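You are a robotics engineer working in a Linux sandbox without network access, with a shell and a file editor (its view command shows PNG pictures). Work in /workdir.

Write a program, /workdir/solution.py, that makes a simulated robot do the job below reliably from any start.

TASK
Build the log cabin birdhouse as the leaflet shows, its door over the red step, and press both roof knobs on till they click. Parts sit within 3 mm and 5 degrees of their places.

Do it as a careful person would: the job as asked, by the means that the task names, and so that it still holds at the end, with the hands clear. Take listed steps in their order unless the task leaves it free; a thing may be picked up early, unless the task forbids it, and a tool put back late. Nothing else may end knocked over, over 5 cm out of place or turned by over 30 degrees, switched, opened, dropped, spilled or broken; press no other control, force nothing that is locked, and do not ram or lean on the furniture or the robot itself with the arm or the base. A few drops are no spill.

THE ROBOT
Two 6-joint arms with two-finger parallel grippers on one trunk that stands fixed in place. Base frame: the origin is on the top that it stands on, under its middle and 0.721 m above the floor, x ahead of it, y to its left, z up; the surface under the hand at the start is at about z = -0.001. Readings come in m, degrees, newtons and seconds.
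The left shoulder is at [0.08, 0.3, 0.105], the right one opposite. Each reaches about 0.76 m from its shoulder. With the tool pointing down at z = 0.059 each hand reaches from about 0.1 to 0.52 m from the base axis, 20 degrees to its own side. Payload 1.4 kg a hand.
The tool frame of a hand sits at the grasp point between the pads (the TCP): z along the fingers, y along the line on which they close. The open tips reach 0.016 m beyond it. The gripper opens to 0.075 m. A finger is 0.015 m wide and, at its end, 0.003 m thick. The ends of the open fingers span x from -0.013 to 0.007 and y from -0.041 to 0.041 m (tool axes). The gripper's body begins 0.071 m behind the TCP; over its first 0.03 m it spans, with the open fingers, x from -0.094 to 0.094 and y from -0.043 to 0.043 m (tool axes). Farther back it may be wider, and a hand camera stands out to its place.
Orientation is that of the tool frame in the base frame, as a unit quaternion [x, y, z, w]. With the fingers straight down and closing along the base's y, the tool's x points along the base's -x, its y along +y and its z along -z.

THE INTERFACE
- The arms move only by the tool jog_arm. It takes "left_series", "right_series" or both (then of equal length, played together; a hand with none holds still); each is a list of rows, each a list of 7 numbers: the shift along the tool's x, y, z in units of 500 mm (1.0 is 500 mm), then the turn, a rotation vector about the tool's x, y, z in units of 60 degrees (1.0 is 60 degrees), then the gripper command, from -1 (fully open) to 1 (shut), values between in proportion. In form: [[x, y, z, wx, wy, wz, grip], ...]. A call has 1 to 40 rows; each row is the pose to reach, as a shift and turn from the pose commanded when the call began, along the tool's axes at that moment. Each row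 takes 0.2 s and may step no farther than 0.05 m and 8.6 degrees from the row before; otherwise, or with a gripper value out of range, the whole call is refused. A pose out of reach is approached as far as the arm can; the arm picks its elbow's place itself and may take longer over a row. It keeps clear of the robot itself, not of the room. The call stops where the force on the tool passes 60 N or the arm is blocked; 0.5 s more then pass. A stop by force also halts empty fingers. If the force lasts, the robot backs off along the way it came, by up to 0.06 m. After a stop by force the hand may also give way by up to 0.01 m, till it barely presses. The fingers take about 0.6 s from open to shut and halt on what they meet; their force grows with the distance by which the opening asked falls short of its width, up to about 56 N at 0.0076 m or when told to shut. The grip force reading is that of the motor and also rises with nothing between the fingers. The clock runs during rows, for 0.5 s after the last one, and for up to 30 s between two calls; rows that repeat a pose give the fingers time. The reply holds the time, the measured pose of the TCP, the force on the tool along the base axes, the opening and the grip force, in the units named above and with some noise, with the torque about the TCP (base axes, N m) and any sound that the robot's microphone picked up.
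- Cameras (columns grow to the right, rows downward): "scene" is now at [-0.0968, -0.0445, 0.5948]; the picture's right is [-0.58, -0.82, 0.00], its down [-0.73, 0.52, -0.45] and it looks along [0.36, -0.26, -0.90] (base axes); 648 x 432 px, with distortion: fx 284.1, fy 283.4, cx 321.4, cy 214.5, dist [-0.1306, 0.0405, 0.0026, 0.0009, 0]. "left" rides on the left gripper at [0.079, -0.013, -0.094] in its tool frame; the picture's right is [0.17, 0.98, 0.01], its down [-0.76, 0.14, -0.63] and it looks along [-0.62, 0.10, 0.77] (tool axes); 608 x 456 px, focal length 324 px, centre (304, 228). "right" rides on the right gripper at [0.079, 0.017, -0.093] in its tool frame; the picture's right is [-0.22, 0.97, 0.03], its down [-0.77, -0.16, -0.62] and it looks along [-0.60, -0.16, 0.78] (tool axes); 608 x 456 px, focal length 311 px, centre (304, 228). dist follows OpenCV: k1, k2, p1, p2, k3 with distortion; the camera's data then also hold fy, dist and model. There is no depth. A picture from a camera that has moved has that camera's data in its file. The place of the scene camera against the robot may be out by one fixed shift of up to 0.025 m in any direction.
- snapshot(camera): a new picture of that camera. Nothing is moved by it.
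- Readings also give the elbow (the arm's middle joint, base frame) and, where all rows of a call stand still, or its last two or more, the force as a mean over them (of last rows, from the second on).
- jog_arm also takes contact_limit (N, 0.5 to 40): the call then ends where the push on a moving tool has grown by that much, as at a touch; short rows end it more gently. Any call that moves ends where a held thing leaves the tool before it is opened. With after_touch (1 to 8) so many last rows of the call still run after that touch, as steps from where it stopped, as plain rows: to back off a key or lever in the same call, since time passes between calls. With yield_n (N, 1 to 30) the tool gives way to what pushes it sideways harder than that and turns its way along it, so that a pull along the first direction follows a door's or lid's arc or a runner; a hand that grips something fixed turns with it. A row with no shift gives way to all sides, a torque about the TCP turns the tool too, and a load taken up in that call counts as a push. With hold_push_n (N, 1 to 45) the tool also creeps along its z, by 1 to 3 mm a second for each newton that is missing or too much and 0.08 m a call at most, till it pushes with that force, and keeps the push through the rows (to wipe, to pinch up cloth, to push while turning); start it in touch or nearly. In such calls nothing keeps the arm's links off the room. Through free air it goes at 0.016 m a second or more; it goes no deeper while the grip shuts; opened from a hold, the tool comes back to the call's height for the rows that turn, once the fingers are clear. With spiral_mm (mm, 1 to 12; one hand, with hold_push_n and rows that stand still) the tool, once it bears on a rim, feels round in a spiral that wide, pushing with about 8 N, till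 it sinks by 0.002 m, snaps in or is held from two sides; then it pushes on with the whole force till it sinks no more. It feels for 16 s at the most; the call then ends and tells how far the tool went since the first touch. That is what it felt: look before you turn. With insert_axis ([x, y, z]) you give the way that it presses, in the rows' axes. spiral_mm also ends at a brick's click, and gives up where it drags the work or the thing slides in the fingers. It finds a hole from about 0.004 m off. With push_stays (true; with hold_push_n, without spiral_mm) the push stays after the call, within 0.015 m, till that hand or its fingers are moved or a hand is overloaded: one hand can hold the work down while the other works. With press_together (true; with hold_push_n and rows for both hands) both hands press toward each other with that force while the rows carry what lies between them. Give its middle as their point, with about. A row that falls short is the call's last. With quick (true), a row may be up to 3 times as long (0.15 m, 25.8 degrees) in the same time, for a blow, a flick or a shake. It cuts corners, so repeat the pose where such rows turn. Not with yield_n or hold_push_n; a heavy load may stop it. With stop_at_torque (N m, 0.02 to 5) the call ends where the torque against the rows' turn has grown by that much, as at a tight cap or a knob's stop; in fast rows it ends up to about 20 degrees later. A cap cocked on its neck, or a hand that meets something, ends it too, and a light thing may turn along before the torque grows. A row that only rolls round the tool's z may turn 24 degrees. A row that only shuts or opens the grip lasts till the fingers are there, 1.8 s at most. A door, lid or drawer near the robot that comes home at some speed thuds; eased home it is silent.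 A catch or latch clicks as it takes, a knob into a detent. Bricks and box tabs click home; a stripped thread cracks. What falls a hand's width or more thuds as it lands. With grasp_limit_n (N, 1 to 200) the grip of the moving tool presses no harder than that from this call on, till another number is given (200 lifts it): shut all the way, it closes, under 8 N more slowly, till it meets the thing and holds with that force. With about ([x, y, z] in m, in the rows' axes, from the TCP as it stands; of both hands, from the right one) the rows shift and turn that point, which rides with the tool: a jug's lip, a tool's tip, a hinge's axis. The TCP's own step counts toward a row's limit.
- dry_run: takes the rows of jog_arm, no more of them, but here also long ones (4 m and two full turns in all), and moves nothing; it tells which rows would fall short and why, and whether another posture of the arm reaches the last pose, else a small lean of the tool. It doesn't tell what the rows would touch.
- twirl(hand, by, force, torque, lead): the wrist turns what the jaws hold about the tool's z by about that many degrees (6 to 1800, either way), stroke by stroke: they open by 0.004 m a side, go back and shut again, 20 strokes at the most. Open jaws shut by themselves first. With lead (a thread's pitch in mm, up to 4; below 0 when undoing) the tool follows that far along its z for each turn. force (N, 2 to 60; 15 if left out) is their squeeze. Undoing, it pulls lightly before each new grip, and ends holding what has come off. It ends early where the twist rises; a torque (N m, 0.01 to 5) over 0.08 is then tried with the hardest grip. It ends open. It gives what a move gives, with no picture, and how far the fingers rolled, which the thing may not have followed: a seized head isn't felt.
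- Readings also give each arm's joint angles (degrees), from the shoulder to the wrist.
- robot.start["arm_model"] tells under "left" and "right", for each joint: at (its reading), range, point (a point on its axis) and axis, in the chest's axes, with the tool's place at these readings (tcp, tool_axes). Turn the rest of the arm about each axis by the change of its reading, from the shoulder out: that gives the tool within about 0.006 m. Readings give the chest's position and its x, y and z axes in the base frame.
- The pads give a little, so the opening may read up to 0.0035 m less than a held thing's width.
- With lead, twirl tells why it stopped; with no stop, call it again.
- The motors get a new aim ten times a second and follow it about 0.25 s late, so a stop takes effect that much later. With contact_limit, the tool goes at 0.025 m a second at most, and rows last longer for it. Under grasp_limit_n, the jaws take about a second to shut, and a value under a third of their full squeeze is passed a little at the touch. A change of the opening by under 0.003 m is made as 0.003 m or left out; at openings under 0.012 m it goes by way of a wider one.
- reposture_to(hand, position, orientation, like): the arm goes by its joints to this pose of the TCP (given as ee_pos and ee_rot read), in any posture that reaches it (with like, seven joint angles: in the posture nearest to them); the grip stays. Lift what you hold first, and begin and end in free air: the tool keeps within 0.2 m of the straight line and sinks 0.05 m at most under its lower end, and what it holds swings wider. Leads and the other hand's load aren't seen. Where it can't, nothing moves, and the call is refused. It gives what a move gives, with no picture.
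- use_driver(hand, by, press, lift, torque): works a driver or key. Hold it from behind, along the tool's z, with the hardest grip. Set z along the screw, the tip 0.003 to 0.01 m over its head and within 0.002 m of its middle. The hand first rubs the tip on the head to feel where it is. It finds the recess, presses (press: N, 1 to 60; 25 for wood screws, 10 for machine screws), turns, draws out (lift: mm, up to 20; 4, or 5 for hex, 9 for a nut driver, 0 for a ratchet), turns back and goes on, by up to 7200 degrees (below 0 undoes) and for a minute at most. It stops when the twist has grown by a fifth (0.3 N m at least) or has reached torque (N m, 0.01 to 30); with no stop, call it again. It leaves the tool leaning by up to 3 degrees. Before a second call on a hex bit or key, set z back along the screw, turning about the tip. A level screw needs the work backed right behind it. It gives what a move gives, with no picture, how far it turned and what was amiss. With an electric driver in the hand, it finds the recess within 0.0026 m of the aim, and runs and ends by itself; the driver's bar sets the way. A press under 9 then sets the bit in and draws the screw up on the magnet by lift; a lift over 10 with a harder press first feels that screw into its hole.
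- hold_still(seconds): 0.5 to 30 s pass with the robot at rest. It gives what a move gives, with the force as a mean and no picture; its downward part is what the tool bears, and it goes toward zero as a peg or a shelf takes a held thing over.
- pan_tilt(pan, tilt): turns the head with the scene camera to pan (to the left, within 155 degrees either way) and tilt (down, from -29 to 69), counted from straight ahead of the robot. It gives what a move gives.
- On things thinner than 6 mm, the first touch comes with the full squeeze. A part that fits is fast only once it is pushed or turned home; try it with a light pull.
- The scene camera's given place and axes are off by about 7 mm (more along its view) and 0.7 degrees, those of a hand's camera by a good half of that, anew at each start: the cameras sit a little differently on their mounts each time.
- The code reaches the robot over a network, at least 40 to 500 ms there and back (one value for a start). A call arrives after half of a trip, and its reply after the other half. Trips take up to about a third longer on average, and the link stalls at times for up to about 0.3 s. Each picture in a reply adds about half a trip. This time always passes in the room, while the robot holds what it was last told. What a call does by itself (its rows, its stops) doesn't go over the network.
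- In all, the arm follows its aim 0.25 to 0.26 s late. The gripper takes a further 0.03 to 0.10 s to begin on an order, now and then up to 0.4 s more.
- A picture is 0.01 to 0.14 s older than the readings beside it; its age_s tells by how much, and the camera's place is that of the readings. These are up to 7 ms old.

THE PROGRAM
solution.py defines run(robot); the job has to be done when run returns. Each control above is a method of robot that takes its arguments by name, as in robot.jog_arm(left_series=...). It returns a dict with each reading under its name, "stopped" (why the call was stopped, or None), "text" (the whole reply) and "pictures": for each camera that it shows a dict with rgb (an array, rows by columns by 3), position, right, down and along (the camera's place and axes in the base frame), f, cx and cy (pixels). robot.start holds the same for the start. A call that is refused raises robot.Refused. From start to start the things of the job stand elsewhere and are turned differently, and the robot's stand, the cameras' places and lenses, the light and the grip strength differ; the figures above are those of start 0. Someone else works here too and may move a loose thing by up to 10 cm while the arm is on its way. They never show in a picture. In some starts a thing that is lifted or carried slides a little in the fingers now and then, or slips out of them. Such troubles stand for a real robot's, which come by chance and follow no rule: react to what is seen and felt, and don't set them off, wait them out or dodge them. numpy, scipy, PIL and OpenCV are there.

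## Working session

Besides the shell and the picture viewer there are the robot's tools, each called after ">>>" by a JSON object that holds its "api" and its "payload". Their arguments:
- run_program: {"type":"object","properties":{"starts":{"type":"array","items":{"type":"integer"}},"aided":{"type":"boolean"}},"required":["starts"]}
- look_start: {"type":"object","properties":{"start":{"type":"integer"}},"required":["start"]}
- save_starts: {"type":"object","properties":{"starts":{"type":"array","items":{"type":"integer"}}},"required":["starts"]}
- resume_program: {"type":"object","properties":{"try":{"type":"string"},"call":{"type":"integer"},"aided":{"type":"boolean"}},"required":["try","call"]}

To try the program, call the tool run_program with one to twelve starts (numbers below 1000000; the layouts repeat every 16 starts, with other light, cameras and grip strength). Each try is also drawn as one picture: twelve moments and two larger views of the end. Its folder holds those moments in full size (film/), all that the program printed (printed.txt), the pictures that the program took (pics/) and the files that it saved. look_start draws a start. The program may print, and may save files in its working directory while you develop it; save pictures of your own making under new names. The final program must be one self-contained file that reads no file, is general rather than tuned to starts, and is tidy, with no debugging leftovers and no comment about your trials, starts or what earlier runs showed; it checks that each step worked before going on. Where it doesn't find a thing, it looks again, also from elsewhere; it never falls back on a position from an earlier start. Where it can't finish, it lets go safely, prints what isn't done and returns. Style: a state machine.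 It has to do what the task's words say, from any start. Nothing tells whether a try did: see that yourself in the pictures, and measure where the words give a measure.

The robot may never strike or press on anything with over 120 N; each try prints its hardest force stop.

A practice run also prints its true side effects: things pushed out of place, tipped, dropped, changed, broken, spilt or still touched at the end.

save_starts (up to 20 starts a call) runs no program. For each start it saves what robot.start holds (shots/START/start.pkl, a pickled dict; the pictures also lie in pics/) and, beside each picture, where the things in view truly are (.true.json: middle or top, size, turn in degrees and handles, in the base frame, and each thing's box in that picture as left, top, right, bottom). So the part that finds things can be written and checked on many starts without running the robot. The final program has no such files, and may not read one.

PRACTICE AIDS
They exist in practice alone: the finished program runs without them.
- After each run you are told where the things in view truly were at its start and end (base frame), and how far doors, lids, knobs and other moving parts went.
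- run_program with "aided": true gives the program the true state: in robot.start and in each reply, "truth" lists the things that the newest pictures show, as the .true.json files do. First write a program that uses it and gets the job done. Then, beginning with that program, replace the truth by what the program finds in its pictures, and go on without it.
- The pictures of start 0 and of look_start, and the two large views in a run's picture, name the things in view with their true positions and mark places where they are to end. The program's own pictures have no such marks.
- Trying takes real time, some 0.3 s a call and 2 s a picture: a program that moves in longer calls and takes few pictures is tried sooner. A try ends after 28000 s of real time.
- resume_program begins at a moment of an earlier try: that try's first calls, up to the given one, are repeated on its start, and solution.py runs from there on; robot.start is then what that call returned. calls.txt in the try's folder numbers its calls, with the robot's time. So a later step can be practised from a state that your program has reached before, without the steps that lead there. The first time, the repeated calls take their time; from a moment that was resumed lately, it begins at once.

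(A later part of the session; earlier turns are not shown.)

```bash
cd /workdir && cat m/c_vision.py; cat t87.py; cat t89.py
```

```text
# ----------------------------------------------------------------------------------- vision

CONTRAST = np.array([[1 / 3, 1.5, 0], [1 / 3, -1.5, 1], [1 / 3, 0, -1]], np.float32)
BINS = 12
PAINTS = {
    "red": lambda r, g, b: r - g > 0.95,
    "blue": lambda r, g, b: b - r > 0.15,
    "white": lambda r, g, b: (np.abs(r - b - 0.08) < 0.46) & (np.abs(r - g) < 0.28) & (g > 4.5),
    "paper": lambda r, g, b: (np.abs(r - b - 0.3) < 0.7) & (np.abs(r - g - 0.12) < 0.4) & (g > 4.2),
    "wood": lambda r, g, b: (r - b > 0.2) & (r - g < 1.05),
    "ruddy": lambda r, g, b: (r - g > 0.33) & (r - g < 1.1),
}


def camera_pose(data):
    u, _, vt = np.linalg.svd(np.array([data["right"], data["down"], data["along"]]).T)
    return frame(u @ vt, data["position"])


def sample(image, pixels):
    pixels = pixels.astype(np.float32)
    return cv2.remap(image, pixels[..., 0], pixels[..., 1], cv2.INTER_LINEAR, borderMode=cv2.BORDER_REPLICATE)


class Picture:
    """A picture without distortion, with the means to measure edges in it."""

    def __init__(self, data):
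        self.rgb, self.focal = data["rgb"], data["f"]
        self.centre, self.up = np.array([data["cx"], data["cy"]]) - 0.5, camera_pose(data)[2, :3]
        self.blind = np.zeros(self.rgb.shape[:2], bool)
        if np.any(data.get("dist", 0)):
            self.straighten(data)
        self.blind = np.pad(self.blind[4:-4, 4:-4], 4, constant_values=True)
        self.size = np.array(self.blind.shape[::-1])
        self.smooth = cv2.GaussianBlur(self.rgb.astype(np.float32), (0, 0), 0.7)
        self.tones = np.log(self.smooth + 25) @ CONTRAST
        self.maps = {}

    def straighten(self, data):
        lens = np.array([[self.focal, 0, self.centre[0]], [0, data["fy"], self.centre[1]], [0, 0, 1]])
        size = (1.4 * np.array(self.rgb.shape[1::-1])).astype(int)
        self.focal, self.centre = 1.25 * self.focal, size / 2
        plain = np.array([[self.focal, 0, self.centre[0]], [0, self.focal, self.centre[1]], [0, 0, 1]])
        maps = cv2.initUndistortRectifyMap(lens, np.array(data["dist"], float), None, plain,
                                           tuple(size), cv2.CV_32FC1)
        self.blind = cv2.remap(np.ones(self.rgb.shape[:2], np.uint8), *maps, cv2.INTER_NEAREST) == 0
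        self.rgb = cv2.remap(self.rgb, *maps, cv2.INTER_CUBIC, borderMode=cv2.BORDER_REPLICATE)

    def cover(self, corners):
        """Marks the picture of a convex solid (corners in the camera's frame) as showing nothing."""
        pixels = self.project(corners[corners[:, 2] > 0.02])
        if len(pixels) > 2:
            hull = cv2.convexHull(pixels.round().astype(np.int32))
            self.blind = cv2.fillConvexPoly(self.blind.astype(np.uint8), hull, 1) > 0

    def cover_edges(self, pixels):
        """Marks a narrow band along edges as showing nothing."""
        marks = np.zeros(self.blind.shape, np.uint8)
        marks.put(self.cells(pixels), 1)
        self.blind = self.blind | (cv2.dilate(marks, np.ones((5, 5))) > 0)

    def cells(self, pixels):
        """Flat indices of pixels; those outside fall on the picture's blind border."""
        column, row = (np.clip(pixels[..., i] + 0.5, 0, self.size[i] - 1).astype(np.int32) for i in (0, 1))
        return row * self.size[0] + column

    def contains(self, pixels):
        return ~self.blind.take(self.cells(pixels))

    def painted(self, pixels, paint):
        """For each pixel: 1 if it has that sort of colour, 0 if not, 0.4 if it shows nothing."""
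        if paint not in self.maps:
            self.maps[paint] = PAINTS[paint](*np.moveaxis(np.log(self.smooth + 10), 2, 0))
        cells = self.cells(pixels)
        return np.where(self.blind.take(cells), 0.4, self.maps[paint].take(cells))

    def project(self, points):
        return points[..., :2] * (self.focal / np.maximum(points[..., 2:], 1e-3)) + self.centre

    def level_axes(self, pose):
        """Those two axes of a pose in the camera's frame that lie most nearly level."""
        return np.delete([X, Y, Z], np.abs(self.up @ pose[:3, :3]).argmax())

    def edges_across(self, pixels, normals, reach):
        """Offsets (px) and strengths of the four clearest edges along each normal."""
        steps = np.arange(-reach - 2, reach + 2.1, 0.5)
        line = pixels[:, None] + steps[:, None] * normals[:, None]
        along = (normals[:, ::-1] * [1, -1])[:, None]
        profile = sum(sample(self.smooth, line + k * along) for k in (-1.5, 0, 1.5)) / 3
        slope = (profile[:, 3:] - profile[:, :-3]) / (profile.mean(1, keepdims=True) + 25)
        strength = norm(slope @ CONTRAST) / 1.5
        before, peak, after = strength[:, :-2], strength[:, 1:-1], strength[:, 2:]
        offsets = steps[2:-3] + 0.25 + 0.25 * (before - after) / np.minimum(before - 2 * peak + after, -1e-9)
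        peak = np.where((peak > before) & (peak >= after), peak, 0)
        best = np.argsort(-peak, 1)[:, :4]
        return np.take_along_axis(offsets, best, 1).clip(-99, 99), np.take_along_axis(peak, best, 1)

    def edge_score(self, pixels, normals, slack):
        """For each pixel: how clear an edge with that normal lies within slack pixels (0 to 1)."""
        if slack not in self.maps:
            self.maps[slack] = self.edge_maps(slack)
        direction = np.round(np.arctan2(normals[..., 1], normals[..., 0]) / np.pi * BINS).astype(int) % BINS
        cells = self.cells(pixels)
        return np.where(self.blind.take(cells), 0.3, self.maps[slack].take(direction * self.blind.size + cells))

    def edge_maps(self, slack):
        channels = cv2.GaussianBlur(self.tones, (0, 0), 0.5)
        gx, gy = (cv2.Sobel(channels, cv2.CV_32F, *order) / 8 for order in ((1, 0), (0, 1)))
        a, b = (gx * gx - gy * gy).sum(2), 2 * (gx * gy).sum(2)
        direction, power = np.arctan2(b, a) / 2, np.hypot(a, b)
        clarity = power / (power + 0.02 ** 2 + (1.2 * cv2.blur(np.sqrt(power), (9, 9))) ** 2)
        maps = []
        for k in range(BINS):
            layer = clarity * np.square(np.square(np.square(np.cos(direction - np.float32(k * np.pi / BINS)))))
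            maps.append(cv2.blur(cv2.dilate(layer, np.ones((2 * slack + 1,) * 2)), (slack + 1 | 1,) * 2))
        return np.array(maps)


class Outline:
    """The edge points of a shape that a camera can see; poses are relative to the camera."""

    def __init__(self, picture, shape, pose, screens=(), whole=False):
        self.picture = picture
        points, directions = shape.edges(inverse(pose)[:3, 3])
        seen = transform(pose, points)
        keep = np.flatnonzero(~shape.hides(points, inverse(pose)[:3, 3]))
        total = len(keep)
        keep = keep[(seen[keep, 2] > 0.02) & (whole or picture.contains(picture.project(seen[keep])))]
        for screen, screen_pose in screens:
            back = inverse(screen_pose)
            keep = keep[~screen.hides(transform(back, seen[keep]), back[:3, 3])]
        self.share, pixels = len(keep) / max(total, 1), picture.project(seen[keep])
        along = picture.project(seen[keep] + 1e-4 * directions[keep] @ pose[:3, :3].T) - pixels
        broadside = norm(along) * seen[keep, 2] / picture.focal > 0.25e-4
        self.points, self.pixels, along = points[keep[broadside]], pixels[broadside], along[broadside]
        self.normals = along[:, ::-1] * [-1, 1] / norm(along)[:, None]

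    def __len__(self):
        return len(self.points)

    def jacobian(self, pose):
        """How far each point moves along its normal (px) for a twist of the pose."""
        seen = transform(pose, self.points)
        pull = np.c_[self.normals, -(self.normals * seen[:, :2]).sum(1) / seen[:, 2]]
        pull = pull * self.picture.focal / seen[:, 2:] @ pose[:3, :3]
        return np.c_[pull, np.cross(self.points, pull)]


class Fit:
    """Moves a shape from a first pose onto the edges in a picture, held by a prior.

    Leaves the pose, the information matrix and gradient of the picture alone, and three marks from
    0 to 1: score for all edges, match for the worst side in view, merit for the worst side of all.
    """

    STAGES = ((9, 4.0), (6, 2.2), (4, 1.3), (3, 0.8))
    FEWEST_POINTS = 12

    def __init__(self, picture, shape, pose, prior_pose, covariance, screens=(), reach=9):
        self.pose, self.count = pose, 0
        self.score = self.match = self.merit = 0.0
        prior, back = np.linalg.inv(covariance), inverse(prior_pose)
        for stage_reach, blur in self.STAGES:
            if stage_reach > max(reach, 4):
                continue
            self.outline = outline = Outline(picture, shape, self.pose, screens)
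            if len(outline) < self.FEWEST_POINTS:
                return
            offsets, strengths = picture.edges_across(outline.pixels, outline.normals, stage_reach)
            clarity = strengths ** 2 / (strengths ** 2 + 0.03 ** 2)
            for _ in range(5):
                moved = picture.project(transform(self.pose, outline.points)) - outline.pixels
                errors = offsets - (moved * outline.normals).sum(1, keepdims=True)
                shares = clarity * np.exp(-errors ** 2 / (2 * blur ** 2))
                total = shares.sum(1)
                self.errors, self.weights = (shares * errors).sum(1) / (total + 1e-9), total / (total + 0.15)
                jacobian = outline.jacobian(self.pose)
                weighted = jacobian.T * self.weights / (2 * blur) ** 2
                self.information, gradient = weighted @ jacobian, weighted @ self.errors
                step = np.linalg.solve(self.information + prior, gradient - prior @ to_twist(back @ self.pose))
                self.pose, self.gradient = self.pose @ from_twist(step), gradient - self.information @ step
        self.score, self.count = self.weights.mean(), len(outline)
        axes = picture.level_axes(self.pose)
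        bearing = jacobian[:, axes] ** 2 / (norm(jacobian[:, axes])[:, None] ** 2 + 1e-9)
        beyond = (2 * outline.points > shape.points.min(0) + shape.points.max(0))[:, axes]
        sides = np.hstack([bearing * beyond, bearing * ~beyond])
        found, wanted = shares.max(1) @ sides, sides.sum(0)
        self.merit = (found / (wanted + 2)).min()
        self.match = ((found + 2) / (wanted + 3)).min()

    def is_clear(self, mark=1.22):
        return self.score + self.match > mark

    def is_likely(self, least):
        """Whether it has that merit, or is clear as far as the picture reaches."""
        return self.merit > least or (self.is_clear(1.36) and self.count > 80)


def locate(picture, shape, pose, covariance, screens=()):
    """The best fit of a shape among the poses that the covariance allows."""
    outline = Outline(picture, shape, pose, screens)
    starts, reach = [pose], 4
    if len(outline) >= Fit.FEWEST_POINTS:
        few = slice(None, None, 1 + len(outline) // 160)
        points, pixels, normals = outline.points[few], outline.pixels[few], outline.normals[few]
        root = np.linalg.cholesky(covariance)
        moves = np.array([picture.project(transform(pose @ from_twist(0.01 * column), points)) - pixels
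                          for column in root.T]).reshape(6, -1) / 0.01
        modes, sizes, _ = np.linalg.svd(moves / np.sqrt(len(points)), full_matrices=False)
        reach = 4 * sizes[0]
        if sizes[0] > 1.5:
            pitch = 2
            while np.prod(2 * (2.8 * sizes // pitch) + 1) > 20000:
                pitch += 1
            axes = [np.arange(-n, n + 1) * pitch / size for n, size in zip(2.8 * sizes // pitch, sizes)]
            grid = np.stack(np.meshgrid(*axes), -1).reshape(-1, 6)
            grid = grid[norm(grid) < 3.6]
            tried = (grid @ modes.T @ moves).astype(np.float32).reshape(len(grid), -1, 2) + pixels
            scores = picture.edge_score(tried, normals, pitch // 2).mean(1) - 0.003 * norm(grid) ** 2
            starts, reach = [], 2 * pitch + 2
            while len(starts) < 2 + pitch and scores.max() > 0:
                best = grid[scores.argmax()]
                starts.append(pose @ from_twist(root @ modes @ best))
                scores[norm((grid - best) * sizes) < 1.8 * pitch] = 0
    fits = [Fit(picture, shape, start, pose, covariance, screens, reach) for start in starts or [pose]]
    prior = np.linalg.inv(covariance)

    def worth(fit):
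        away = to_twist(inverse(pose) @ fit.pose)
        return (2 * fit.score + fit.match) / 3 - 0.004 * away @ prior @ away

    return max(fits, key=worth)
import glob,sys,re,pickle,numpy as np
np.set_printoptions(precision=1,suppress=True,linewidth=200)
R=[]
def arr(l): return np.array(re.search(r'\[(.*?)\]',l).group(1).split(),float).reshape(-1,3)
for d in sorted(sum((glob.glob('runs/'+g) for g in sys.argv[1:]),[])):
    try: T={n:t for c,n,t in pickle.load(open(d+'/truth.pkl','rb'))}
    except: continue
    fl=[x for t in T.values() for x in (t['things'] if isinstance(t,dict) else t) if 'floor' in x['name']]
    if not fl: continue
    fl=fl[-1];z0=(fl['foot_top_z'][0]+fl['foot_top_z'][1]-0.0255+fl['centre'][2]-0.0128)/3
    for l in open(d+'/dbg.txt'):
        if l.startswith('== seat'): name=l[8:].split(' t=')[0]
        if l.startswith('     fit'): no=l.split()[1]
        if l.startswith('   pressed'): pz=arr(l)
        if l.startswith('   SEEN'):
            s=arr(l);t=T.get(int(no));t=t['things'] if isinstance(t,dict) else t
            kind=re.sub(r' \d','',name)
            if 'log' in name: i=int(name[-1])-1;zn=25.5+20*(i//2)+10*('short' in name)
            else: zn={'door gable':123.5,'plain gable':123.5,'roof':121,'knob':170.5}[kind]
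            c=[x for x in t if kind in x['name'] and 'tray' not in x['name'] and (kind!='roof' or 'knob' not in x['name']) and np.hypot(*(np.array(x['centre'][:2])-fl['centre'][:2]))<0.09 and -3<(x['centre'][2]-z0)*1000-zn<14]
            if c:
                z=max((x['centre'][2]+sum(x['foot_top_z']))/3 for x in c);R.append((kind.split()[-1],d[5:],int(no),(z-z0)*1000-zn,s[:,2].mean(),pz[:,2].mean(),s[:,2].max()))
pickle.dump(R,open('v/seen.pkl','wb'))
for k in ('log','gable','roof','knob'):
    a=np.array([r[3:] for r in R if r[0]==k])
    for nm,m in (('seated',a[:,0]<1.5),('high',a[:,0]>=1.5)):
        b=a[m]
        if len(b): print(k,nm,len(b),'true',b[:,0].mean().round(1),'seen-true',np.percentile(b[:,1]-b[:,0],[0,5,50,95,100]),'felt-true',np.percentile(b[:,2]-b[:,0],[0,5,50,95,100]))
for r in R:
    if r[0]=='gable' and r[3]>1.5: print(r[1:3],np.array(r[3:]))
import pickle,numpy as np,itertools,os
np.set_printoptions(precision=1,suppress=True,linewidth=200)
R=[r for r in pickle.load(open('v/seen.pkl','rb')) if r[0]=='gable'];O=[]
for run,rs in itertools.groupby(R,key=lambda r:r[1]):
    if not os.path.exists(f'runs/{run}/trace.pkl'): continue
    P,T=pickle.load(open(f'runs/{run}/trace.pkl','rb'))
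    for r in rs:
        t=[t for t in T if t['no']==r[2] and 'gable' in t['name']][0];p=P[r[2]]
        eye=np.linalg.inv(t['pose'])[:3,3]*1000;e=t['pose']@[np.sign(eye[0])*.0849,0,.0137,1]
        O.append((e[1]/e[2]*p['f']+p['cy'],*eye,p['f'],r[4]-r[3],int(run.split('start')[1]),r[2]))
O=np.array(O);pickle.dump(O,open('v/o.pkl','wb'))
for nm,m in (('end seen',O[:,0]>6),('end unseen',O[:,0]<=6)):
    for n2,m2 in (('in slab',abs(O[:,2])<10),('10-18',(abs(O[:,2])>=10)&(abs(O[:,2])<18)),('>18',abs(O[:,2])>=18)):
        b=O[m&m2]
        if len(b): print(nm,n2,len(b),len(set(b[:,6])),np.percentile(b[:,5],[0,10,50,90,100]))
print(np.percentile(O[:,:5],[0,10,50,90,100],axis=0)); print(O[O[:,5]<-1.7])
```

```bash
cd /workdir && cat m/d_plan.py; cat m/d_map.py
```

```text
# --------------------------------------------------------------------------- the parts' list

class Kind:
    """A sort of thing; lengths are given in mm.

    paint, painted: its sort of colour and points that show it; period: turn after which it looks
    the same; rest: height of its origin when it lies on a flat top; width: where it is gripped;
    tips: level of the fingertips on it; offsets: where along it; standoff: height from which the
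    hand looks at it; travel: way down from first touch to its seat; proud: how much of that way may
    be left for pressing; seats: points that locate it; rolls: how it may lie after a fall.
    """

    def __init__(self, name, count, shape, paint, painted, period=180, rest=0,
                 width=0, tips=0, offsets=(0,), standoff=45, travel=5, proud=0, seats=((0, 0, 0),), rolls=(0,)):
        self.name, self.count, self.shape, self.paint, self.period = name, count, shape, paint, period
        self.painted, self.offsets, self.seats = (np.array(values) * MM for values in (painted, offsets, seats))
        self.rest, self.width, self.tips = np.array([rest, width, tips]) * MM
        self.standoff, self.travel, self.proud = np.array([standoff, travel, proud]) * MM
        self.plain = paint in ("wood", "ruddy") or not period
        self.height = self.rest + shape.points[:, 2].max()
        self.middle, self.rolls = (shape.points.min(0) + shape.points.max(0)) / 2, rolls

    def attitude(self, roll):
        """The pose in which it lies on a flat top at the origin, rolled by so much about its x axis."""
        lowest = transform(turn(X, roll), self.shape.points)[:, 2].min()
        return shift(0, -transform(turn(X, roll), self.middle)[1], -lowest) @ turn(X, roll) if roll else shift(z=self.rest)


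def log_kind(name, half, notch):
    return Kind(name, 6, log_shape(half, notch), "wood", [(x, 0, 6) for x in np.linspace(6 - half, half - 6, 10)],
                rest=9.7, width=19.7, tips=-6.5, offsets=notch * np.array([0, 0.2, 0.4, 0.6, -0.25, -0.5]),
                seats=[(-notch, 0, 0), (notch, 0, 0)], rolls=(0, 45, 90))


FLOOR = Kind("floor", 1, floor_shape(), "red", [(x, -103, 11) for x in (-28, -10, 10, 28)], 360)
LONG_LOG, SHORT_LOG = LOGS = log_kind("long log", 84.8, 58), log_kind("short log", 71.8, 45)
GABLE = Kind("gable", 2, gable_shape(), "ruddy", [(x, 0, 67 - 0.65 * abs(x)) for x in (-75, -55, -35, -18, 18, 35, 55, 75)],
             width=20, tips=40, offsets=(12, 22), standoff=75, seats=[(-58, 0, 0), (58, 0, 0)], rolls=(0, 30, 60, 90))
ROOF = Kind("roof", 1, roof_shape(), "blue", [(x, y, -9 - 0.64 * abs(y)) for x in (-58, 58) for y in (-80, -45, 45, 80)],
            rest=79, width=18.2, tips=-12.5, offsets=(28, 14), travel=33, seats=[(-45, 0, 11), (45, 0, 11)])
KNOB = Kind("knob", 2, knob_shape(), "white", [(0, 0, 11), (0, 0, 15), (3, 0, 14), (-3, 0, 14), (0, 3, 14), (0, -3, 14)], 0,
            width=18.2, tips=3.5, travel=11, proud=4.5, seats=[(0, 0, 11)], rolls=(0, 90))
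LEAFLET = Kind("leaflet", 1, leaflet_shape(), "paper",
               [(-5, y, 10) for y in range(-195, 200, 65)] + [(-x, y, 1.65 * x) for x in (45, 90) for y in (-203, 203)], 360)
PARTS = (FLOOR, ROOF, GABLE, *LOGS, KNOB)
TALL = (ROOF, GABLE)
PEG, DOOR = peg_shape(), door_shape()


class Slot:
    """A place in the house: its pose in the floor's frame and the slots that carry it."""

    def __init__(self, name, kind, x, y, z, yaw, supports, door=False):
        self.name, self.kind, self.supports, self.door = name, kind, supports, door
        self.nominal = shift(x * MM, y * MM, z * MM) @ turn(Z, yaw)
        self.part = None


def leaflet_steps():
    """The slots in the leaflet's order; the step lies toward -y."""
    slots, below = [], [None, None]
    for course in range(3):
        z = 25.5 + 20 * course
        longs = [Slot(f"long log {2 * course + i + 1}", LONG_LOG, 0, y, z, 0, below) for i, y in enumerate((-45, 45))]
        below = [Slot(f"short log {2 * course + i + 1}", SHORT_LOG, x, 0, z + 10, 90, longs) for i, x in enumerate((-58, 58))]
        slots += longs + below
    gables = [Slot("door gable", GABLE, 0, -45, 75.5, 0, below, door=True), Slot("plain gable", GABLE, 0, 45, 75.5, 0, below)]
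    roof = Slot("roof", ROOF, 0, 0, 160.5, 90, gables)
    knobs = [Slot(f"knob {i + 1}", KNOB, 0, y, 160.5, 0, [gables[i]]) for i, y in enumerate((-45, 45))]
    return slots + gables + [roof] + knobs


# -------------------------------------------------------------------------------------- map

class Belief:
    """A Kalman filter over the errors of all poses, kept in one block for each key."""

    def __init__(self):
        self.mean, self.covariance, self.blocks = np.zeros(0), np.zeros((0, 0)), {}

    def __getitem__(self, key):
        return self.mean[self.blocks[key]]

    def reset(self, key, sigmas):
        if key not in self.blocks:
            self.blocks[key] = slice(len(self.mean), len(self.mean) + len(sigmas))
            self.mean, self.covariance = (np.pad(a, (0, len(sigmas))) for a in (self.mean, self.covariance))
        self.fade(key, sigmas, 0)

    def fade(self, key, sigmas, keep):
        """Keeps only that share of what is known about a block."""
        block = self.blocks[key]
        self.mean[block] *= keep
        self.covariance[block] *= keep
        self.covariance[:, block] *= keep
        self.loosen(key, sigmas * np.sqrt(1 - keep ** 2))

    def loosen(self, key, sigmas):
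        block = self.blocks[key]
        self.covariance[block, block] += np.diag(sigmas ** 2)

    def loosen_together(self, effects):
        """Allows for unknown causes; effects tells for each key what one sigma of each does to it."""
        index = np.r_[tuple(self.blocks[key] for key in effects)]
        root = np.vstack(list(effects.values()))
        self.covariance[np.ix_(index, index)] += root @ root.T

    def linearise(self, body, viewer):
        """The body's pose in the viewer's frame, the errors it depends on, and its Jacobian."""
        def relative():
            return inverse(viewer.pose()) @ body.pose()

        keys = set(body.keys()) ^ set(viewer.keys())
        index = np.sort(np.r_[tuple(self.blocks[key] for key in keys)])
        pose, columns = relative(), []
        for i in index:
            self.mean[i] += 1e-6
            change = inverse(pose) @ relative()
            self.mean[i] -= 1e-6
            columns.append([*change[:3, 3], change[2, 1], change[0, 2], change[1, 0]])
        return pose, index, np.array(columns).T / 1e-6

    def predict(self, body, viewer):
        pose, index, jacobian = self.linearise(body, viewer)
        return pose, jacobian @ self.covariance[np.ix_(index, index)] @ jacobian.T

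    def fuse(self, body, viewer, fit, noise):
        start = self.mean.copy()
        for _ in range(2):
            pose, index, jacobian = self.linearise(body, viewer)
            residual = to_twist(inverse(fit.pose) @ pose) + jacobian @ (start - self.mean)[index]
            cross = self.covariance[:, index] @ jacobian.T
            gain = cross @ np.linalg.inv(np.eye(6) + fit.information @ (jacobian @ cross[index] + noise))
            self.mean = start + gain @ (fit.gradient - fit.information @ residual)
        self.covariance -= gain @ fit.information @ cross.T
        self.covariance = (self.covariance + self.covariance.T) / 2


class World:
    """The root of all frames."""

    def pose(self):
        return np.eye(4)

    def keys(self):
        return []


WORLD = World()


class Body:
    """A frame that is fixed to a parent, up to an error that the belief estimates."""

    def __init__(self, belief, parent, nominal, sigmas):
        self.belief = belief
        self.attach(parent, nominal, sigmas)

    def attach(self, parent, nominal, sigmas):
        self.parent, self.nominal = parent, nominal
        self.belief.reset(self, sigmas)

    def loosen(self, sigmas, pivot=np.eye(4)):
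        """Allows for a move along and about the axes of a pivot in the body's frame."""
        self.belief.loosen_together({self: adjoint(pivot) * sigmas})

    def local(self):
        return self.nominal @ from_twist(self.belief[self])

    def pose(self):
        return self.parent.pose() @ self.local()

    def keys(self):
        return [self] + self.parent.keys()

    def position(self):
        return self.pose()[:3, 3]


class Thing(Body):
    """A body that can be seen."""

    def __init__(self, belief, kind, pose, sigmas):
        super().__init__(belief, WORLD, pose, sigmas)
        self.kind, self.door_marks, self.failures, self.fallen = kind, [], [], False

    def cloud(self, spacing):
        return transform(self.pose(), self.kind.shape.cloud(spacing))


class View:
    """One picture from a camera, through which things are measured."""

    SLACK = np.diag(spread(0.7, 0.4) ** 2)

    def __init__(self, data, camera, things, hand=None):
        self.picture, self.camera, self.things, self.hand = Picture(data), camera, things, hand
        self.belief = camera.belief

    def relative(self, thing):
        return inverse(self.camera.pose()) @ thing.pose()

    def distance(self, thing):
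        return norm(self.relative(thing)[:3, 3])

    def screens(self, skip):
        """Shapes and poses of what may stand between the camera and the things to be skipped."""
        back, middle = inverse(self.camera.pose()), skip[0].position()
        screens = [(thing.kind.shape, back @ thing.pose()) for thing in self.things
                   if thing not in skip and norm(thing.position() - middle) < 0.3]
        return screens + self.hand_screen()

    def hand_screen(self):
        return [(self.hand, inverse(self.camera.local()))] if self.hand else []

    def cover_hand(self):
        for shape, pose in self.hand_screen():
            for hull in shape.hulls:
                self.picture.cover(transform(pose, hull.points))

    def outline(self, thing):
        """What should be in sight of a thing."""
        return Outline(self.picture, thing.kind.shape, self.relative(thing), self.screens([thing]))

    def find(self, thing, shape=None, screens=None):
        """The fit of a thing; None if the picture doesn't show it where it should be."""
        pose, covariance = self.belief.predict(thing, self.camera)
        screens = self.screens([thing]) if screens is None else screens
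        fit = locate(self.picture, shape or thing.kind.shape, pose, 1.5 * covariance + self.SLACK, screens)
        trace_fit(self, thing, shape or thing.kind.shape, pose, covariance, fit, screens)  #dev
        return fit if fit.score > 0.6 and (fit.match > 0.33 or fit.score + fit.match > 1.08) else None

    def measure(self, thing, shape=None, screens=None, floor=spread(0.12, 0.12), stretch=0.003):
        """Finds a thing and updates the belief."""
        fit = self.find(thing, shape, screens)
        if fit:
            self.accept(thing, fit, floor, stretch)
        return fit

    def accept(self, thing, fit, floor=spread(0.12, 0.12), stretch=0.003):
        """Takes a fit in, allowing for an error (floor) and for one along the line of sight (stretch)."""
        pose, covariance = self.belief.predict(thing, self.camera)
        change = to_twist(inverse(pose) @ fit.pose)
        ray = np.r_[inverse(fit.pose)[:3, 3] * stretch, 0, 0, 0]
        noise = np.diag(floor ** 2) + np.outer(ray, ray)
        scatter = np.linalg.inv(fit.information + np.linalg.inv(self.SLACK))
        if change @ np.linalg.solve(covariance + noise + scatter, change) > 25:
            dbg('   surprise', name_of(thing), change * U)  #dev
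            thing.loosen(np.abs(change) * [1, 1, thing.parent is not WORLD, 1, 1, 1])
        self.belief.fuse(thing, self.camera, fit, noise)


POLE = np.linspace([0, 0, 0], [-0.16, 0, 0.56], 15)


def pole_distance(points):
    """How near the points come to the axis of the pole that carries the head."""
    return norm(np.cross(points, POLE[-1])).min() / norm(POLE[-1])


class Relief:
    """The heights of everything on the table, for planning moves."""

    CELL = 0.002
    CORNER = np.array([-0.6, -1.05])
    CELLS = np.array([700, 1000])

    def __init__(self, clouds, ground):
        points = np.vstack(clouds)
        self.heights = np.full(self.CELLS, ground, np.float32)
        np.maximum.at(self.heights, self.cells(points), points[:, 2])
        self.widened = {}

    def cells(self, points):
        cell = np.clip(((points[..., :2] - self.CORNER) / self.CELL).astype(int), 0, self.CELLS - 1)
        return cell[..., 0], cell[..., 1]

    def under(self, points):
        return self.heights[self.cells(points)]

    def gap(self, points, margin):
        """The least height of the points over what lies within the margin of them."""
        if margin not in self.widened:
            size = 2 * round(margin / self.CELL) + 1
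            self.widened[margin] = cv2.dilate(self.heights, cv2.getStructuringElement(cv2.MORPH_ELLIPSE, (size, size)))
        return (points[..., 2] - self.widened[margin][self.cells(points)]).min(initial=1)
```

```bash
cd /workdir && cat m/e_arm.py; cat hck.py; cat t90.py
```

```text
# ------------------------------------------------------------------------------------- arms

class Setback(Exception):
    """A step didn't go as planned."""


def ramp(start, end, step):
    """Evenly spaced values after start up to end, no more than step apart."""
    count = max(1, int(np.ceil(np.max(np.abs(end - start) / step))))
    return [start + (end - start) * (i + 1) / count for i in range(count)]


class Arm:
    """One arm: where its tool truly is, and how to get it elsewhere.

    The true pose differs from the motors' by joint offsets, sag and gearing, which the belief
    estimates, and by a small rest (drift) that is forgotten as the arm moves on.
    """

    MODEL_SIGMAS = np.r_[[2.0] * 6, [0.2] * 3, [0.004] * 6]
    DRIFT_SIGMAS = spread(0.7, 0.25)
    MIDDLE = np.array([0, 25, 90, 65, 90, 0])
    STIFFNESS = np.array([80, 80, 80, 10, 10, 10])
    PATH_STEPS = np.array([1.5, 1.5, 2, 3, 3, 5])
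    FULL_OPENING = 0.075

    def __init__(self, robot, side, base):
        self.robot, self.side, self.base, self.belief = robot, side, base, base.belief
        self.model, self.drift = (side, "model"), (side, "drift")
        self.belief.reset(self.model, self.MODEL_SIGMAS)
        self.belief.reset(self.drift, self.DRIFT_SIGMAS)
        self.q, self.grip, self.clicks = None, -1.0, 0
        self.held, self.held_width = None, 0
        self.read(robot.start)
        self.mount = inverse(forward(side, self.q)) @ camera_pose(robot.start["pictures"][side])
        self.camera = Body(self.belief, self, self.mount, spread(3.5, 0.45))
        self.command, self.lead, self.lag = None, np.zeros(6), np.full((2, 6), 0.35)
        self.half_view = (robot.start["pictures"][side]["cy"] - 13) / robot.start["pictures"][side]["f"]
        self.hands, self.calibrated = {}, False

    # Readings and the model

    def read(self, reply):
        self.opening = reply[self.side + "_grip_width"]
        self.reply, self.force = reply, np.array(reply[self.side + "_force"])  #dev
        heard = str(reply.get("heard"))
        self.clicks = max(0, self.clicks + heard.count("snap") + heard.count("click") - heard.count("pop"))
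        rotation = Rotation.from_quat(reply[self.side + "_ee_rot"]).as_matrix()
        q = solve_joints(self.side, frame(rotation, reply[self.side + "_ee_pos"]))
        self.update(np.delete(reply[self.side + "_joint angles"], 2) if q is None else q)

    def update(self, q):
        if self.q is not None:
            self.belief.fade(self.drift, self.DRIFT_SIGMAS, np.exp(-(norm(q - self.q) + 0.1) / 60))
        self.q, self.torques = q, gravity_torques(self.side, q)

    def joint_errors(self, q, torques):
        model = self.belief[self.model]
        return model[:6] + np.r_[0, model[6:9] * torques, 0, 0] + model[9:] * (q - self.MIDDLE)

    def pose_at(self, q, torques=None):
        errors = self.joint_errors(q, gravity_torques(self.side, q) if torques is None else torques)
        return self.base.pose() @ forward(self.side, q + errors) @ from_twist(self.belief[self.drift])

    def pose(self):
        return self.pose_at(self.q, self.torques)

    def keys(self):
        return [self.model, self.drift] + self.base.keys()

    def angles_for(self, pose, margin=1.2):
        """Motor angles that bring the tool to a pose, or None if they pass a limit."""
        q = solve_joints(self.side, inverse(self.base.pose()) @ pose @ inverse(from_twist(self.belief[self.drift])))
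        if q is None or q[2] < 28 or q[3] > JOINT_HIGH[3] + 8:
            return None
        rough = q - self.belief[self.model][:6]
        q = q - self.joint_errors(rough, gravity_torques(self.side, rough))
        return q if (q > JOINT_LOW + margin).all() and (q < JOINT_HIGH - margin).all() else None

    def bearing(self, q, point, force):
        """The aim with which the joints, standing at q, push a point of the tool straight down."""
        heights = np.array([transform(self.pose_at(q + step), point)[2] for step in 0.01 * np.eye(7, 6)])
        levers = (heights[6] - heights[:6]) / np.radians(0.01)
        return q + np.degrees(force * levers / self.STIFFNESS)

    def polar(self, azimuth, radius, height):
        """A level pose, given as seen from the shoulder; the azimuth grows toward the other arm."""
        return shift(*SHOULDER[self.side][:2], height) @ turn(Z, MIRROR[self.side] * azimuth) @ shift(radius)

    def outward(self, position):
        return unit((position - SHOULDER[self.side]) * [1, 1, 0])

    def leaning(self, pose, pivot=None, most=45, axis=None, margin=1.2):
        """The pose with the tool leant outward just enough to be reached, or None."""
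        pivot = pose[:3, 3] if pivot is None else pivot
        best = np.cross(self.outward(pivot), [0, 0, 1])
        axis = best if axis is None else axis * np.sign(axis @ best)
        for degrees in np.r_[np.arange(0, min(most, 12), 0.5), np.arange(min(most, 12), most + 0.1, 1.5)]:
            leant = shift(*pivot) @ from_twist(np.r_[0, 0, 0, axis * np.radians(degrees)]) @ shift(*-pivot) @ pose
            if self.angles_for(leant, margin) is not None:
                return leant
        return None

    # Planning

    def hand(self, opening):
        """Clouds of the finger ends and of the rest of the hand, and the hand's outline for vision."""
        opening = round(opening * 500) / 500
        if opening not in self.hands:
            cloud = hand_shape(opening, FINGER).cloud(0.004)
            bulk = hand_shape(opening, FINGER).cloud(0.008)
            camera = camera_shape(self.mount[:3, 3]).cloud(0.008)
            self.hands[opening] = (cloud[cloud[:, 2] > -0.02], np.vstack([bulk[bulk[:, 2] < -0.02], camera]),
                                   hand_shape(max(opening - 0.003, 0), WIDE_FINGER))
        return self.hands[opening]

    def fits(self, pose, relief, opening, margin=0.002, load=None):
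        """Whether the hand, and a load (a cloud in the tool's frame), keep clear at that pose."""
        tips, bulk, _ = self.hand(opening)
        if load is not None:
            tips = np.vstack([tips, load])
        return (relief.gap(transform(pose, tips), margin) > margin - 0.002
                and relief.gap(transform(pose, bulk), margin + 0.004) > margin + 0.002 and self.clears_pole(pose, opening))

    def clears_pole(self, pose, opening):
        tips, bulk, _ = self.hand(opening)
        return pole_distance(transform(pose, tips)) > 0.045 and pole_distance(transform(pose, bulk)) > 0.052

    def pole_room(self, q, opening):
        """How much farther the hand is from the pole than the robot, going by its motors, lets it come."""
        return pole_distance(transform(forward(self.side, q), self.hand(opening)[1])) - 0.056

    def links_fit(self, q, relief):
        joints = [transform(self.base.pose(), f[:3, 3]) for f in link_frames(self.side, q)[:4]]
        points = np.vstack([np.linspace(a, b, 8) for a, b in zip(joints, joints[1:])])
        outer = points[norm(points[:, :2] - SHOULDER[self.side][:2]) > 0.13]
        return relief.gap(outer, 0.04) > 0.05 and pole_distance(points) > 0.088

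    def nearest(self, pose):
        """The pose, leant and drawn in as far as it takes to reach it; None if that doesn't do."""
        for back in np.arange(8) * 0.01:
            leant = self.leaning(shift(*-back * self.outward(pose[:3, 3])) @ pose)
            if leant is not None and self.clears_pole(leant, self.opening):
                return leant
        return None

    def climb(self, pose, height):
        """Joint angles on the way up to a height."""
        path = []
        for z in ramp(pose[2, 3], height, 0.015) if height > pose[2, 3] else []:
            leant = self.nearest(shift(z=z - pose[2, 3]) @ pose)
            if leant is None:
                return None
            pose = frame(pose[:3, :3], leant[:3, 3])
            path.append(self.angles_for(leant))
        return path

    def route(self, goal, relief):
        """A clear path to a pose: up, across and down, as low as can be; None if there is none."""
        start, end = self.pose(), self.angles_for(goal)
        load = transform(self.held.local(), self.held.kind.shape.cloud(0.005)) if self.held else None

        def clear(path, margin):
            return all(self.fits(self.pose_at(q), relief, self.opening, margin, load)
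                       and self.links_fit(q, relief) for q in path)

        if end is None or not clear([end], 0.002):
            return None
        heights = (0, 0.1, 0.13, 0.16, 0.19, 0.22, 0.25, 0.28, 0.32)
        for roundabout, height in itertools.product((False, True) if self.held else (False,), heights):
            up, down = self.climb(start, height), self.climb(goal, height)
            if up is None or down is None:
                continue
            down = down[::-1] + [end]
            for across in self.crossings(([self.q] + up)[-1], down[0], roundabout):
                margin = 0.014 if len(across) > 10 or height else 0.008
                if clear(across, margin) and clear(down, 0.002) and self.permits(up + across + down[1:]):
                    return up + across + down[1:]
        return None

    def crossings(self, start, end, roundabout):
        """Ways between two postures: the straight one, then those round the pole or, if asked for, round anything."""
        firsts, seconds = ([q] + (self.detours(q) if roundabout or pole_distance(self.pose_at(q)[:3, 3]) < 0.2 else [])
                           for q in (start, end))
        firsts += [np.r_[start[0], end[1:]]] * roundabout
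        for first, second in itertools.product(firsts, seconds):
            legs = [(a, b) for a, b in ((start, first), (first, second), (second, end)) if a is not b]
            yield [q for a, b in legs for q in ramp(a, b, self.PATH_STEPS)]

    def detours(self, q):
        """Postures near one: drawn in, moved aside or moved out."""
        pose = self.pose_at(q)
        inward = -self.outward(pose[:3, 3])
        aside = np.cross(inward, [0, 0, 1])
        moves = (0.1 * inward, 0.15 * inward, 0.07 * aside, -0.07 * aside, -0.05 * inward)
        poses = [self.nearest(shift(*move) @ pose) for move in moves]
        return [self.angles_for(pose) for pose in poses if pose is not None]

    # Moving

    def call(self, name, **arguments):
        reply = getattr(self.robot, name)(**arguments)
        self.read(reply)
        return reply

    def anchor(self):
        """Makes the commanded pose a known one: the one where the tool is."""
        self.command = forward(self.side, np.clip(self.q, JOINT_LOW + 0.5, JOINT_HIGH - 0.5))
        self.call("reposture_to", hand=self.side, position=self.command[:3, 3].tolist(),
                  orientation=Rotation.from_matrix(self.command[:3, :3]).as_quat().tolist())
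        self.lead = solve_joints(self.side, self.command) - self.q

    def series(self, poses):
        """The rows for commanded poses, which are given in the motors' frame."""
        if self.command is None:
            self.anchor()
        twists = [to_twist(inverse(self.command) @ pose) / spread(500, 60) for pose in poses]
        return {self.side + "_series": [twist.tolist() + [self.grip] for twist in twists]}

    def permits(self, path):
        """Whether the robot would follow joint angles without meeting itself."""
        poses = [forward(self.side, q) for q in path[::-1 - len(path) // 16]][::-1]
        return "meet" not in self.robot.dry_run(**self.series(poses))["text"]

    def grips(self, width):
        return abs(self.opening + 0.0005 - width) < 0.003

    def jog(self, poses):
        for first in range(0, len(poses), 40):
            stopped = self.call("jog_arm", **self.series(poses[first:first + 40]))["stopped"]
            self.command = None if stopped else poses[first:first + 40][-1]
            if stopped:
                raise Setback(stopped)
            if self.held and not self.grips(self.held_width):
                raise Setback(f"the {self.held.kind.name} has left the fingers")

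    def follow(self, path, pace=0.035, free=True):
        """Follows joint angles, aiming ahead of them by the joints' friction."""
        if self.command is None:
            self.anchor()
        aims, last, ways = [], self.q, np.zeros(6, int)
        for q in path:
            moving = np.abs(q - last) > 0.04
            ways[moving] = np.sign(q - last)[moving]
            last = np.where(moving, q, last)
            self.lead = np.where(moving, ways * self.lag[(ways > 0).astype(int), range(6)], self.lead)
            aims.append(np.clip(last + self.lead, JOINT_LOW + 0.2, JOINT_HIGH - 0.2))
        self.jog(self.rows_along(aims, pace))
        if free:
            if np.abs(aims[-1] - self.q - self.lead).max() > 1.5:
                dbg('   late', aims[-1] - self.q - self.lead, self.q)  #dev
                self.jog([self.command] * 4)
            self.lead = aims[-1] - self.q
            if np.abs(self.lead).max() > 4:
                dbg('   SHORT', self.lead)  #dev
                self.command = None
                raise Setback("the arm fell short")
            for joint in np.flatnonzero(ways):
                way = int(ways[joint] > 0)
                self.lag[way, joint] += 0.7 * (np.clip(self.lead[joint] * ways[joint], -1.5, 2.2) - self.lag[way, joint])

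    def rows_along(self, aims, pace):
        """Commanded poses along joint angles, at most pace (m) apart and easing in and out."""
        aims = np.array([solve_joints(self.side, self.command), *aims])
        poses = [forward(self.side, q) for q in aims]
        steps = np.array([to_twist(inverse(a) @ b) for a, b in zip(poses, poses[1:])])
        lengths = np.maximum(norm(steps[:, :3]) / pace, np.degrees(norm(steps[:, 3:])) / (190 * pace))
        way = np.r_[0, np.cumsum(lengths + 1e-9)]
        count = int(way[-1]) + (3 if way[-1] > 1 else 1)
        speeds = np.minimum(1, np.minimum(np.arange(count) + 1, count - np.arange(count)) / 2)
        marks = np.cumsum(speeds) / speeds.sum() * way[-1]
        return [forward(self.side, [np.interp(mark, way, joint) for joint in aims.T]) for mark in marks]

    def line(self, goal):
        """Joint angles along the straight way to a pose."""
        if goal is None:
            raise Setback("a pose is out of reach")
        start = self.pose()
        twist = to_twist(inverse(start) @ goal)
        path = [self.angles_for(start @ from_twist(step), 0.3) for step in ramp(np.zeros(6), twist, spread(6, 2))]
        if path[-1] is None:
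            raise Setback("a pose is out of reach")
        return [q for q in path if q is not None]

    def move(self, goal, pace=0.012, free=True):
        self.follow(self.line(goal), pace, free)

    def rise(self, height, pose=None):
        """Goes straight up from a pose, or from where the tool is."""
        pose = self.pose() if pose is None else pose
        path = self.climb(pose, pose[2, 3] + height)
        if path:
            self.follow(path, 0.012)

    def reach(self, goals, relief, pace=0.04):
        """Travels to the first of the poses to which there is a clear way; False if there is none."""
        for goal in goals:
            path = None if goal is None else self.route(goal, relief)
            if path:
                self.follow(path, 0.75 * pace if self.held else pace)
                return True
        return False

    def settle(self, goal, tolerance, points=np.zeros((1, 3)), tries=8):
        """Corrects the joints till points of the tool lie within tolerance of their places, seen from above."""
        for attempt in range(tries):
            miss = transform(self.pose(), points) - transform(goal, points)
            dbg('     settle', miss.ravel() * 1000, self.lead, level=2)  #dev
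            if (np.abs(miss * [1, 1, 0.3]) < tolerance * (1 + attempt / tries)).all():
                return
            wanted = self.line(goal)[-1]
            off = np.abs(wanted - self.q) > np.degrees(tolerance / np.array([0.6, 0.6, 0.5, 0.5, 0.35, 0.12]))
            self.follow([np.where(off, wanted, self.q)])

    def push(self, touch, point, force):
        """Bears straight down with a point of the tool, which met the work at the pose touch."""
        sunk = (transform(touch, point) - transform(self.pose(), point))[2]
        q = self.angles_for(shift(z=-sunk) @ touch, -5)
        if q is None or sunk > 0.021:
            self.command = None
            raise Setback("the fingers slid off")
        aim = np.clip(self.bearing(q, point, force) + self.lead, JOINT_LOW + 0.2, JOINT_HIGH - 0.2)
        rows = self.rows_along([aim], 0.005)
        self.jog(rows + rows[-1:])

    def set_fingers(self, opening):
        if self.command is None:
            self.anchor()
        self.grip = float(1 - 2 * opening / self.FULL_OPENING)
        self.jog([self.command] * 3)

    def clear_view(self):
        """Shuts empty fingers, so that they hide little."""
        if not self.held and self.opening > 0.01:
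            self.set_fingers(0.002)

    def let_go(self):
        self.held = None
        self.set_fingers(self.held_width + 0.01)

    def lay_down(self, relief):
        """Lowers the part in hand onto whatever is under it, and lets go."""
        self.move(shift(z=-relief.gap(self.held.cloud(0.005), 0)) @ self.pose(), 0.005, free=False)
        self.held.attach(WORLD, self.held.pose(), spread(3, 3))
        self.let_go()

    def look(self, bodies):
        """A picture, taken again for as long as the arm hasn't come to rest."""
        for _ in range(4):
            before = self.pose()
            data = self.robot.snapshot(camera=self.side)["pictures"][self.side]
            q = solve_joints(self.side, camera_pose(data) @ inverse(self.mount))
            self.update(self.q if q is None else q)
            if norm((self.pose() - before)[:3, 3]) < 0.001:
                break
            dbg('   MOVING', (self.pose() - before)[:3, 3] * 1000)  #dev
        return View(data, self.camera, bodies, self.hand(self.opening)[2])
# load a checkpoint offline: B=ck(run,call)
__name__='x';exec(open('dv.py').read());exec(open('m/z_dev.py').read())
class Stub:
    Refused=KeyError
    def dry_run(s,**k): return {'text':''}
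def ck(run,call):
    C=pickle.load(open(f'runs/{run}/ck.pkl','rb'));c=max(k for k in C if k<=call);B=Builder.__new__(Builder);B.robot=Stub();st=dev_load(B,C[c]);print('at',c,st.__name__);return B
exec(open('hck.py').read())
import json,re,glob
def load(f):
    d=json.load(open(f.replace('.png','.json')));d['rgb']=cv2.imread(f)[:,:,::-1].copy();return d
B=ck('033_start146',575);arm=B.bench.right
print(B.slot.name)
for n in (610,614):
    d=load('runs/029_start146/pics/%d_right.png'%n);B.robot.snapshot=lambda **k:{'pictures':{'right':d}};arm.robot=B.robot
    s=B.slots[13];s.part.attach(B.bench.house,s.nominal,RELEASED)
    v=B.bench.look(arm);B.bench.measure_house(v);v.find(s.part);v.find(B.slots[12].part);v.find(s.part,PEG);v.find(B.slots[12].part,PEG)
print('\n'.join(LINES))
R={}
for f in glob.glob('runs/02[0-8]_*/dbg.txt')+glob.glob('runs/033*/dbg.txt'):
    L=open(f).read().splitlines()
    for i,l in enumerate(L):
        if l.startswith('   PLACED'):
            m=re.match(r'\s+fit (\d+) (.*?)@\S+ n=(\d+) sc=(\S+) m=(\S+) \[(.*?)\]',L[i-1]);t=np.array(l.split('[')[-1][:-1].split(),float)
            R.setdefault(m[2],[]).append((float(m[4]),float(m[5]),float(m[4])+float(m[5]),abs(t[3]),abs(t[4])))
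np.set_printoptions(precision=2)
for k,a in R.items(): print(k,len(a),'low',*np.percentile(a,[0,2,50],axis=0)[:,:3],'tilt',*np.percentile(a,[98,100],axis=0)[:,3:])
```

```bash
cd /workdir && cp -r m m_ctx11a && python t87.py '02[3-8]_*' '033_*' && python t89.py | head -12; cat ed.py; sed -n 1,60p m/z_dev.py | cut -c1-200
```

```text
log seated 441 true 0.4 seen-true [-2.  -0.9 -0.1  0.8  2. ] felt-true [-1.5 -1.  -0.3  0.5  1.5]
log high 78 true 4.7 seen-true [-1.4 -1.1 -0.1  1.2  3. ] felt-true [-1.8 -1.3 -0.4  1.   3. ]
gable seated 63 true 0.1 seen-true [-2.9 -2.  -0.4  0.5  0.8] felt-true [-2.8 -2.1 -0.5  0.4  1. ]
gable high 20 true 4.1 seen-true [-4.1 -3.3 -2.2  0.2  0.2] felt-true [-3.6 -3.4 -2.3 -0.3 -0.1]
roof seated 33 true -0.0 seen-true [-2.2 -1.7 -0.2  0.5  0.6] felt-true [-1.5 -1.4 -0.5  0.1  1.2]
roof high 1 true 12.1 seen-true [-0.7 -0.7 -0.7 -0.7 -0.7] felt-true [-0.7 -0.7 -0.7 -0.7 -0.7]
knob seated 23 true 0.6 seen-true [-0.6 -0.5  0.3  2.3  2.5] felt-true [-1.  -0.8  0.   1.8  2. ]
('023_start103', 83) [4.3 3.8 3.4 4. ]
('023_start106', 89) [4.3 3.3 2.5 4. ]
('025_start105', 143) [1.9 0.1 0.  0.5]
('025_start107', 94) [ 1.6 -1.3 -0.9 -1. ]
('025_start107', 99) [5.3 2.8 2.9 3. ]
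('025_start115', 96) [4.9 1.9 2.  2. ]
('025_start122', 84) [3.3 3.5 3.  4.2]
('028_start126', 96) [3.9 3.6 3.5 3.8]
('028_start126', 98) [3.9 3.8 3.4 4. ]
('028_start126', 100) [4.3 3.5 3.4 3.7]
('028_start133', 92) [5.3 3.  2.8 3.3]
('028_start133', 94) [5.3 2.6 2.8 2.7]
('028_start134', 91) [3.9 3.5 2.8 3.5]
('033_start136', 88) [4.9 2.6 2.7 2.8]
('033_start136', 90) [5.3 2.2 2.5 2.3]
('033_start139', 100) [4.6 4.8 4.5 4.9]
('033_start141', 90) [ 1.9 -0.1 -0.3  0.2]
('033_start141', 95) [ 2.9 -1.1 -0.7 -0.5]
('033_start146', 94) [5.9 2.9 2.7 3. ]
('033_start146', 96) [4.9 1.6 1.6 1.9]
end seen 10-18 10 4 [-0.7 -0.6  0.1  0.3  0.5]
end seen >18 11 6 [-1.1 -0.5 -0.2  0.3  0.6]
end unseen in slab 7 4 [-0.9 -0.7 -0.1  0.3  0.5]
end unseen 10-18 29 15 [-3.  -1.8 -0.6  0.4  0.8]
end unseen >18 26 11 [-4.1 -3.1 -1.9 -0.3  0.1]
[[-98.3  84.3 -26.9 139.2 306.4]
 [-35.2  87.2 -23.1 146.  315.7]
 [ -8.9  98.2 -16.8 151.2 353.4]
 [ 30.7 105.6 -10.2 158.5 384.1]
 [ 48.5 112.7  -7.7 164.4 388.2]]
[[-20.6 105.7 -15.6 157.3 384.1  -1.8 105.  143. ]
 [ -3.  101.5 -21.9 149.2 365.   -2.9 107.   94. ]
def sub(f,*pairs):
    s=open(f).read()
    for a,b in zip(pairs[::2],pairs[1::2]):
        assert s.count(a)==1,(f,a,s.count(a)); s=s.replace(a,b)
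    open(f,'w').write(s)
def between(f,a,b,new):
    s=open(f).read();i=s.index(a);j=s.index(b,i) if b else len(s);open(f,'w').write(s[:i]+new+s[j:])


# dev
import pickle, time, io, os, zlib
U = np.r_[[1000] * 3, [57.2958] * 3]
np.set_printoptions(precision=1, suppress=True, linewidth=200)
TRACE, LINES, T0, CALLS, PICS, CK = [], [], time.time(), [0], [], {}
CAP = 3600
LIMIT, RESUME, TRUTH, TRUTHS, TFLOOR = 99, None, [], [], []
def dev_truth(b, acc=None):
    if not TRUTH: return
    for _, _, tr in TRUTHS[-6:]:
        for t in (tr['things'] if isinstance(tr, dict) else tr):
            if 'floor' in t['name']: TFLOOR[:] = [shift(t['centre'][0], t['centre'][1], t['foot_top_z'][0]) @ turn(Z, t['yaw']) @ shift(y=0.016)]
    out = {} if acc is None else acc
    for t in (TRUTH[0]['things'] if isinstance(TRUTH[0], dict) else TRUTH[0]) if TFLOOR else ():
        p = transform(inverse(TFLOOR[0]), np.array(t['centre']))
        for s in b.slots:
            n = s.nominal[:3, 3] + [0, 0, 0.048 if s.kind is GABLE else s.kind.height / 2 - s.kind.rest]
            if s.part and s.kind.name in t['name'] and 'tray' not in t['name'] and ('knob' in t['name']) == (s.kind is KNOB) and np.abs(p - n).max() < 0.009:
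                out[s.name] = ((p - n) * 1000).round(1).tolist() + ['WRONG'] * (s.kind is GABLE and ('door' in t['name']) != s.door)
    dbg('   TRUTH', {k: out[k] for k in [s.name for s in b.slots if s.name in out][-3:]})
    return out
def dbg(*a, level=1):
    LINES.append(' '.join(str(x) for x in a))
def name_of(b):
    if not hasattr(b, 'kind'): return 'body'
    return b.kind.name + '@%d,%d' % tuple(b.position()[:2] * 1000)
def trace_fit(view, body, shape, pose, cov, fit, screens):
    ch = to_twist(inverse(pose) @ fit.pose) * U
    dbg('     fit', getattr(view, 'no', '?'), name_of(body), 'n=%d sc=%.2f m=%.2f' % (fit.count, fit.score, fit.match), ch, 'sd', np.sqrt(np.diag(cov)) * U)
    o0 = Outline(view.picture, shape, pose, screens)
    TRACE.append(dict(no=getattr(view, 'no', None), name=name_of(body), prior=o0.pixels.astype(np.float16), pose=fit.pose, cam=view.camera.pose(), score=fit.score,
                      px=view.picture.project(transform(fit.pose, fit.outline.points)).astype(np.float32), w=fit.weights.astype(np.float16) if fit.count else np.zeros(len(fit.outline))))
_vi = View.__init__
def _view_init(self, data, *a, **k):
    _vi(self, data, *a, **k); self.no = len(PICS)
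    PICS.append(dict({k: v for k, v in data.items() if k != 'rgb'}, png=cv2.imencode('.jpg', data['rgb'][:, :, ::-1], [cv2.IMWRITE_JPEG_QUALITY, 97, cv2.IMWRITE_JPEG_SAMPLING_FACTOR, cv2.IMWRITE_JPEG_
View.__init__ = _view_init
class Counted:
    def __init__(self, robot): self.__dict__['r'] = robot
    def __getattr__(self, n):
        f = getattr(self.r, n)
        if n in ('start', 'Refused'): return f
        def g(**k):
            CALLS[0] += 1; r = f(**k)
            if n == 'snapshot' and 'truth' in r: TRUTH[:] = [r['truth']]; TRUTHS.append((CALLS[0], len(PICS), r['truth']))
            for l in r.get('text', '').splitlines():
                if n != 'snapshot' and not l.startswith(('t:', 'left_', 'right_', 'chest', 'head pan', 'right joints', 'left joints', 'every row', 'stops so far')): dbg('   SAID', l[:300], [k for k in
            return r
        return g
def _named(robot):
    d = {k: v for k, v in globals().items() if isinstance(v, (type, Kind, World))}; d['robot'] = robot
    return {k: v for k, v in d.items() if not isinstance(v, type) or v.__module__ == Kind.__module__}
def dev_save(b, state):
    ids = {id(v): k for k, v in _named(b.robot).items()}; f = io.BytesIO(); p = pickle.Pickler(f)
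    p.persistent_id = lambda o: ids.get(id(o)); keep = [(a.hands, a.reply) for a in b.bench.arms]
    for a in b.bench.arms: a.hands, a.reply = {}, {'t': a.reply['t'], 'text': a.reply['text']}
    p.dump(({k: v for k, v in b.__dict__.items() if k != 'target'}, state.__name__))
    for a, k in zip(b.bench.arms, keep): a.hands, a.reply = k
```

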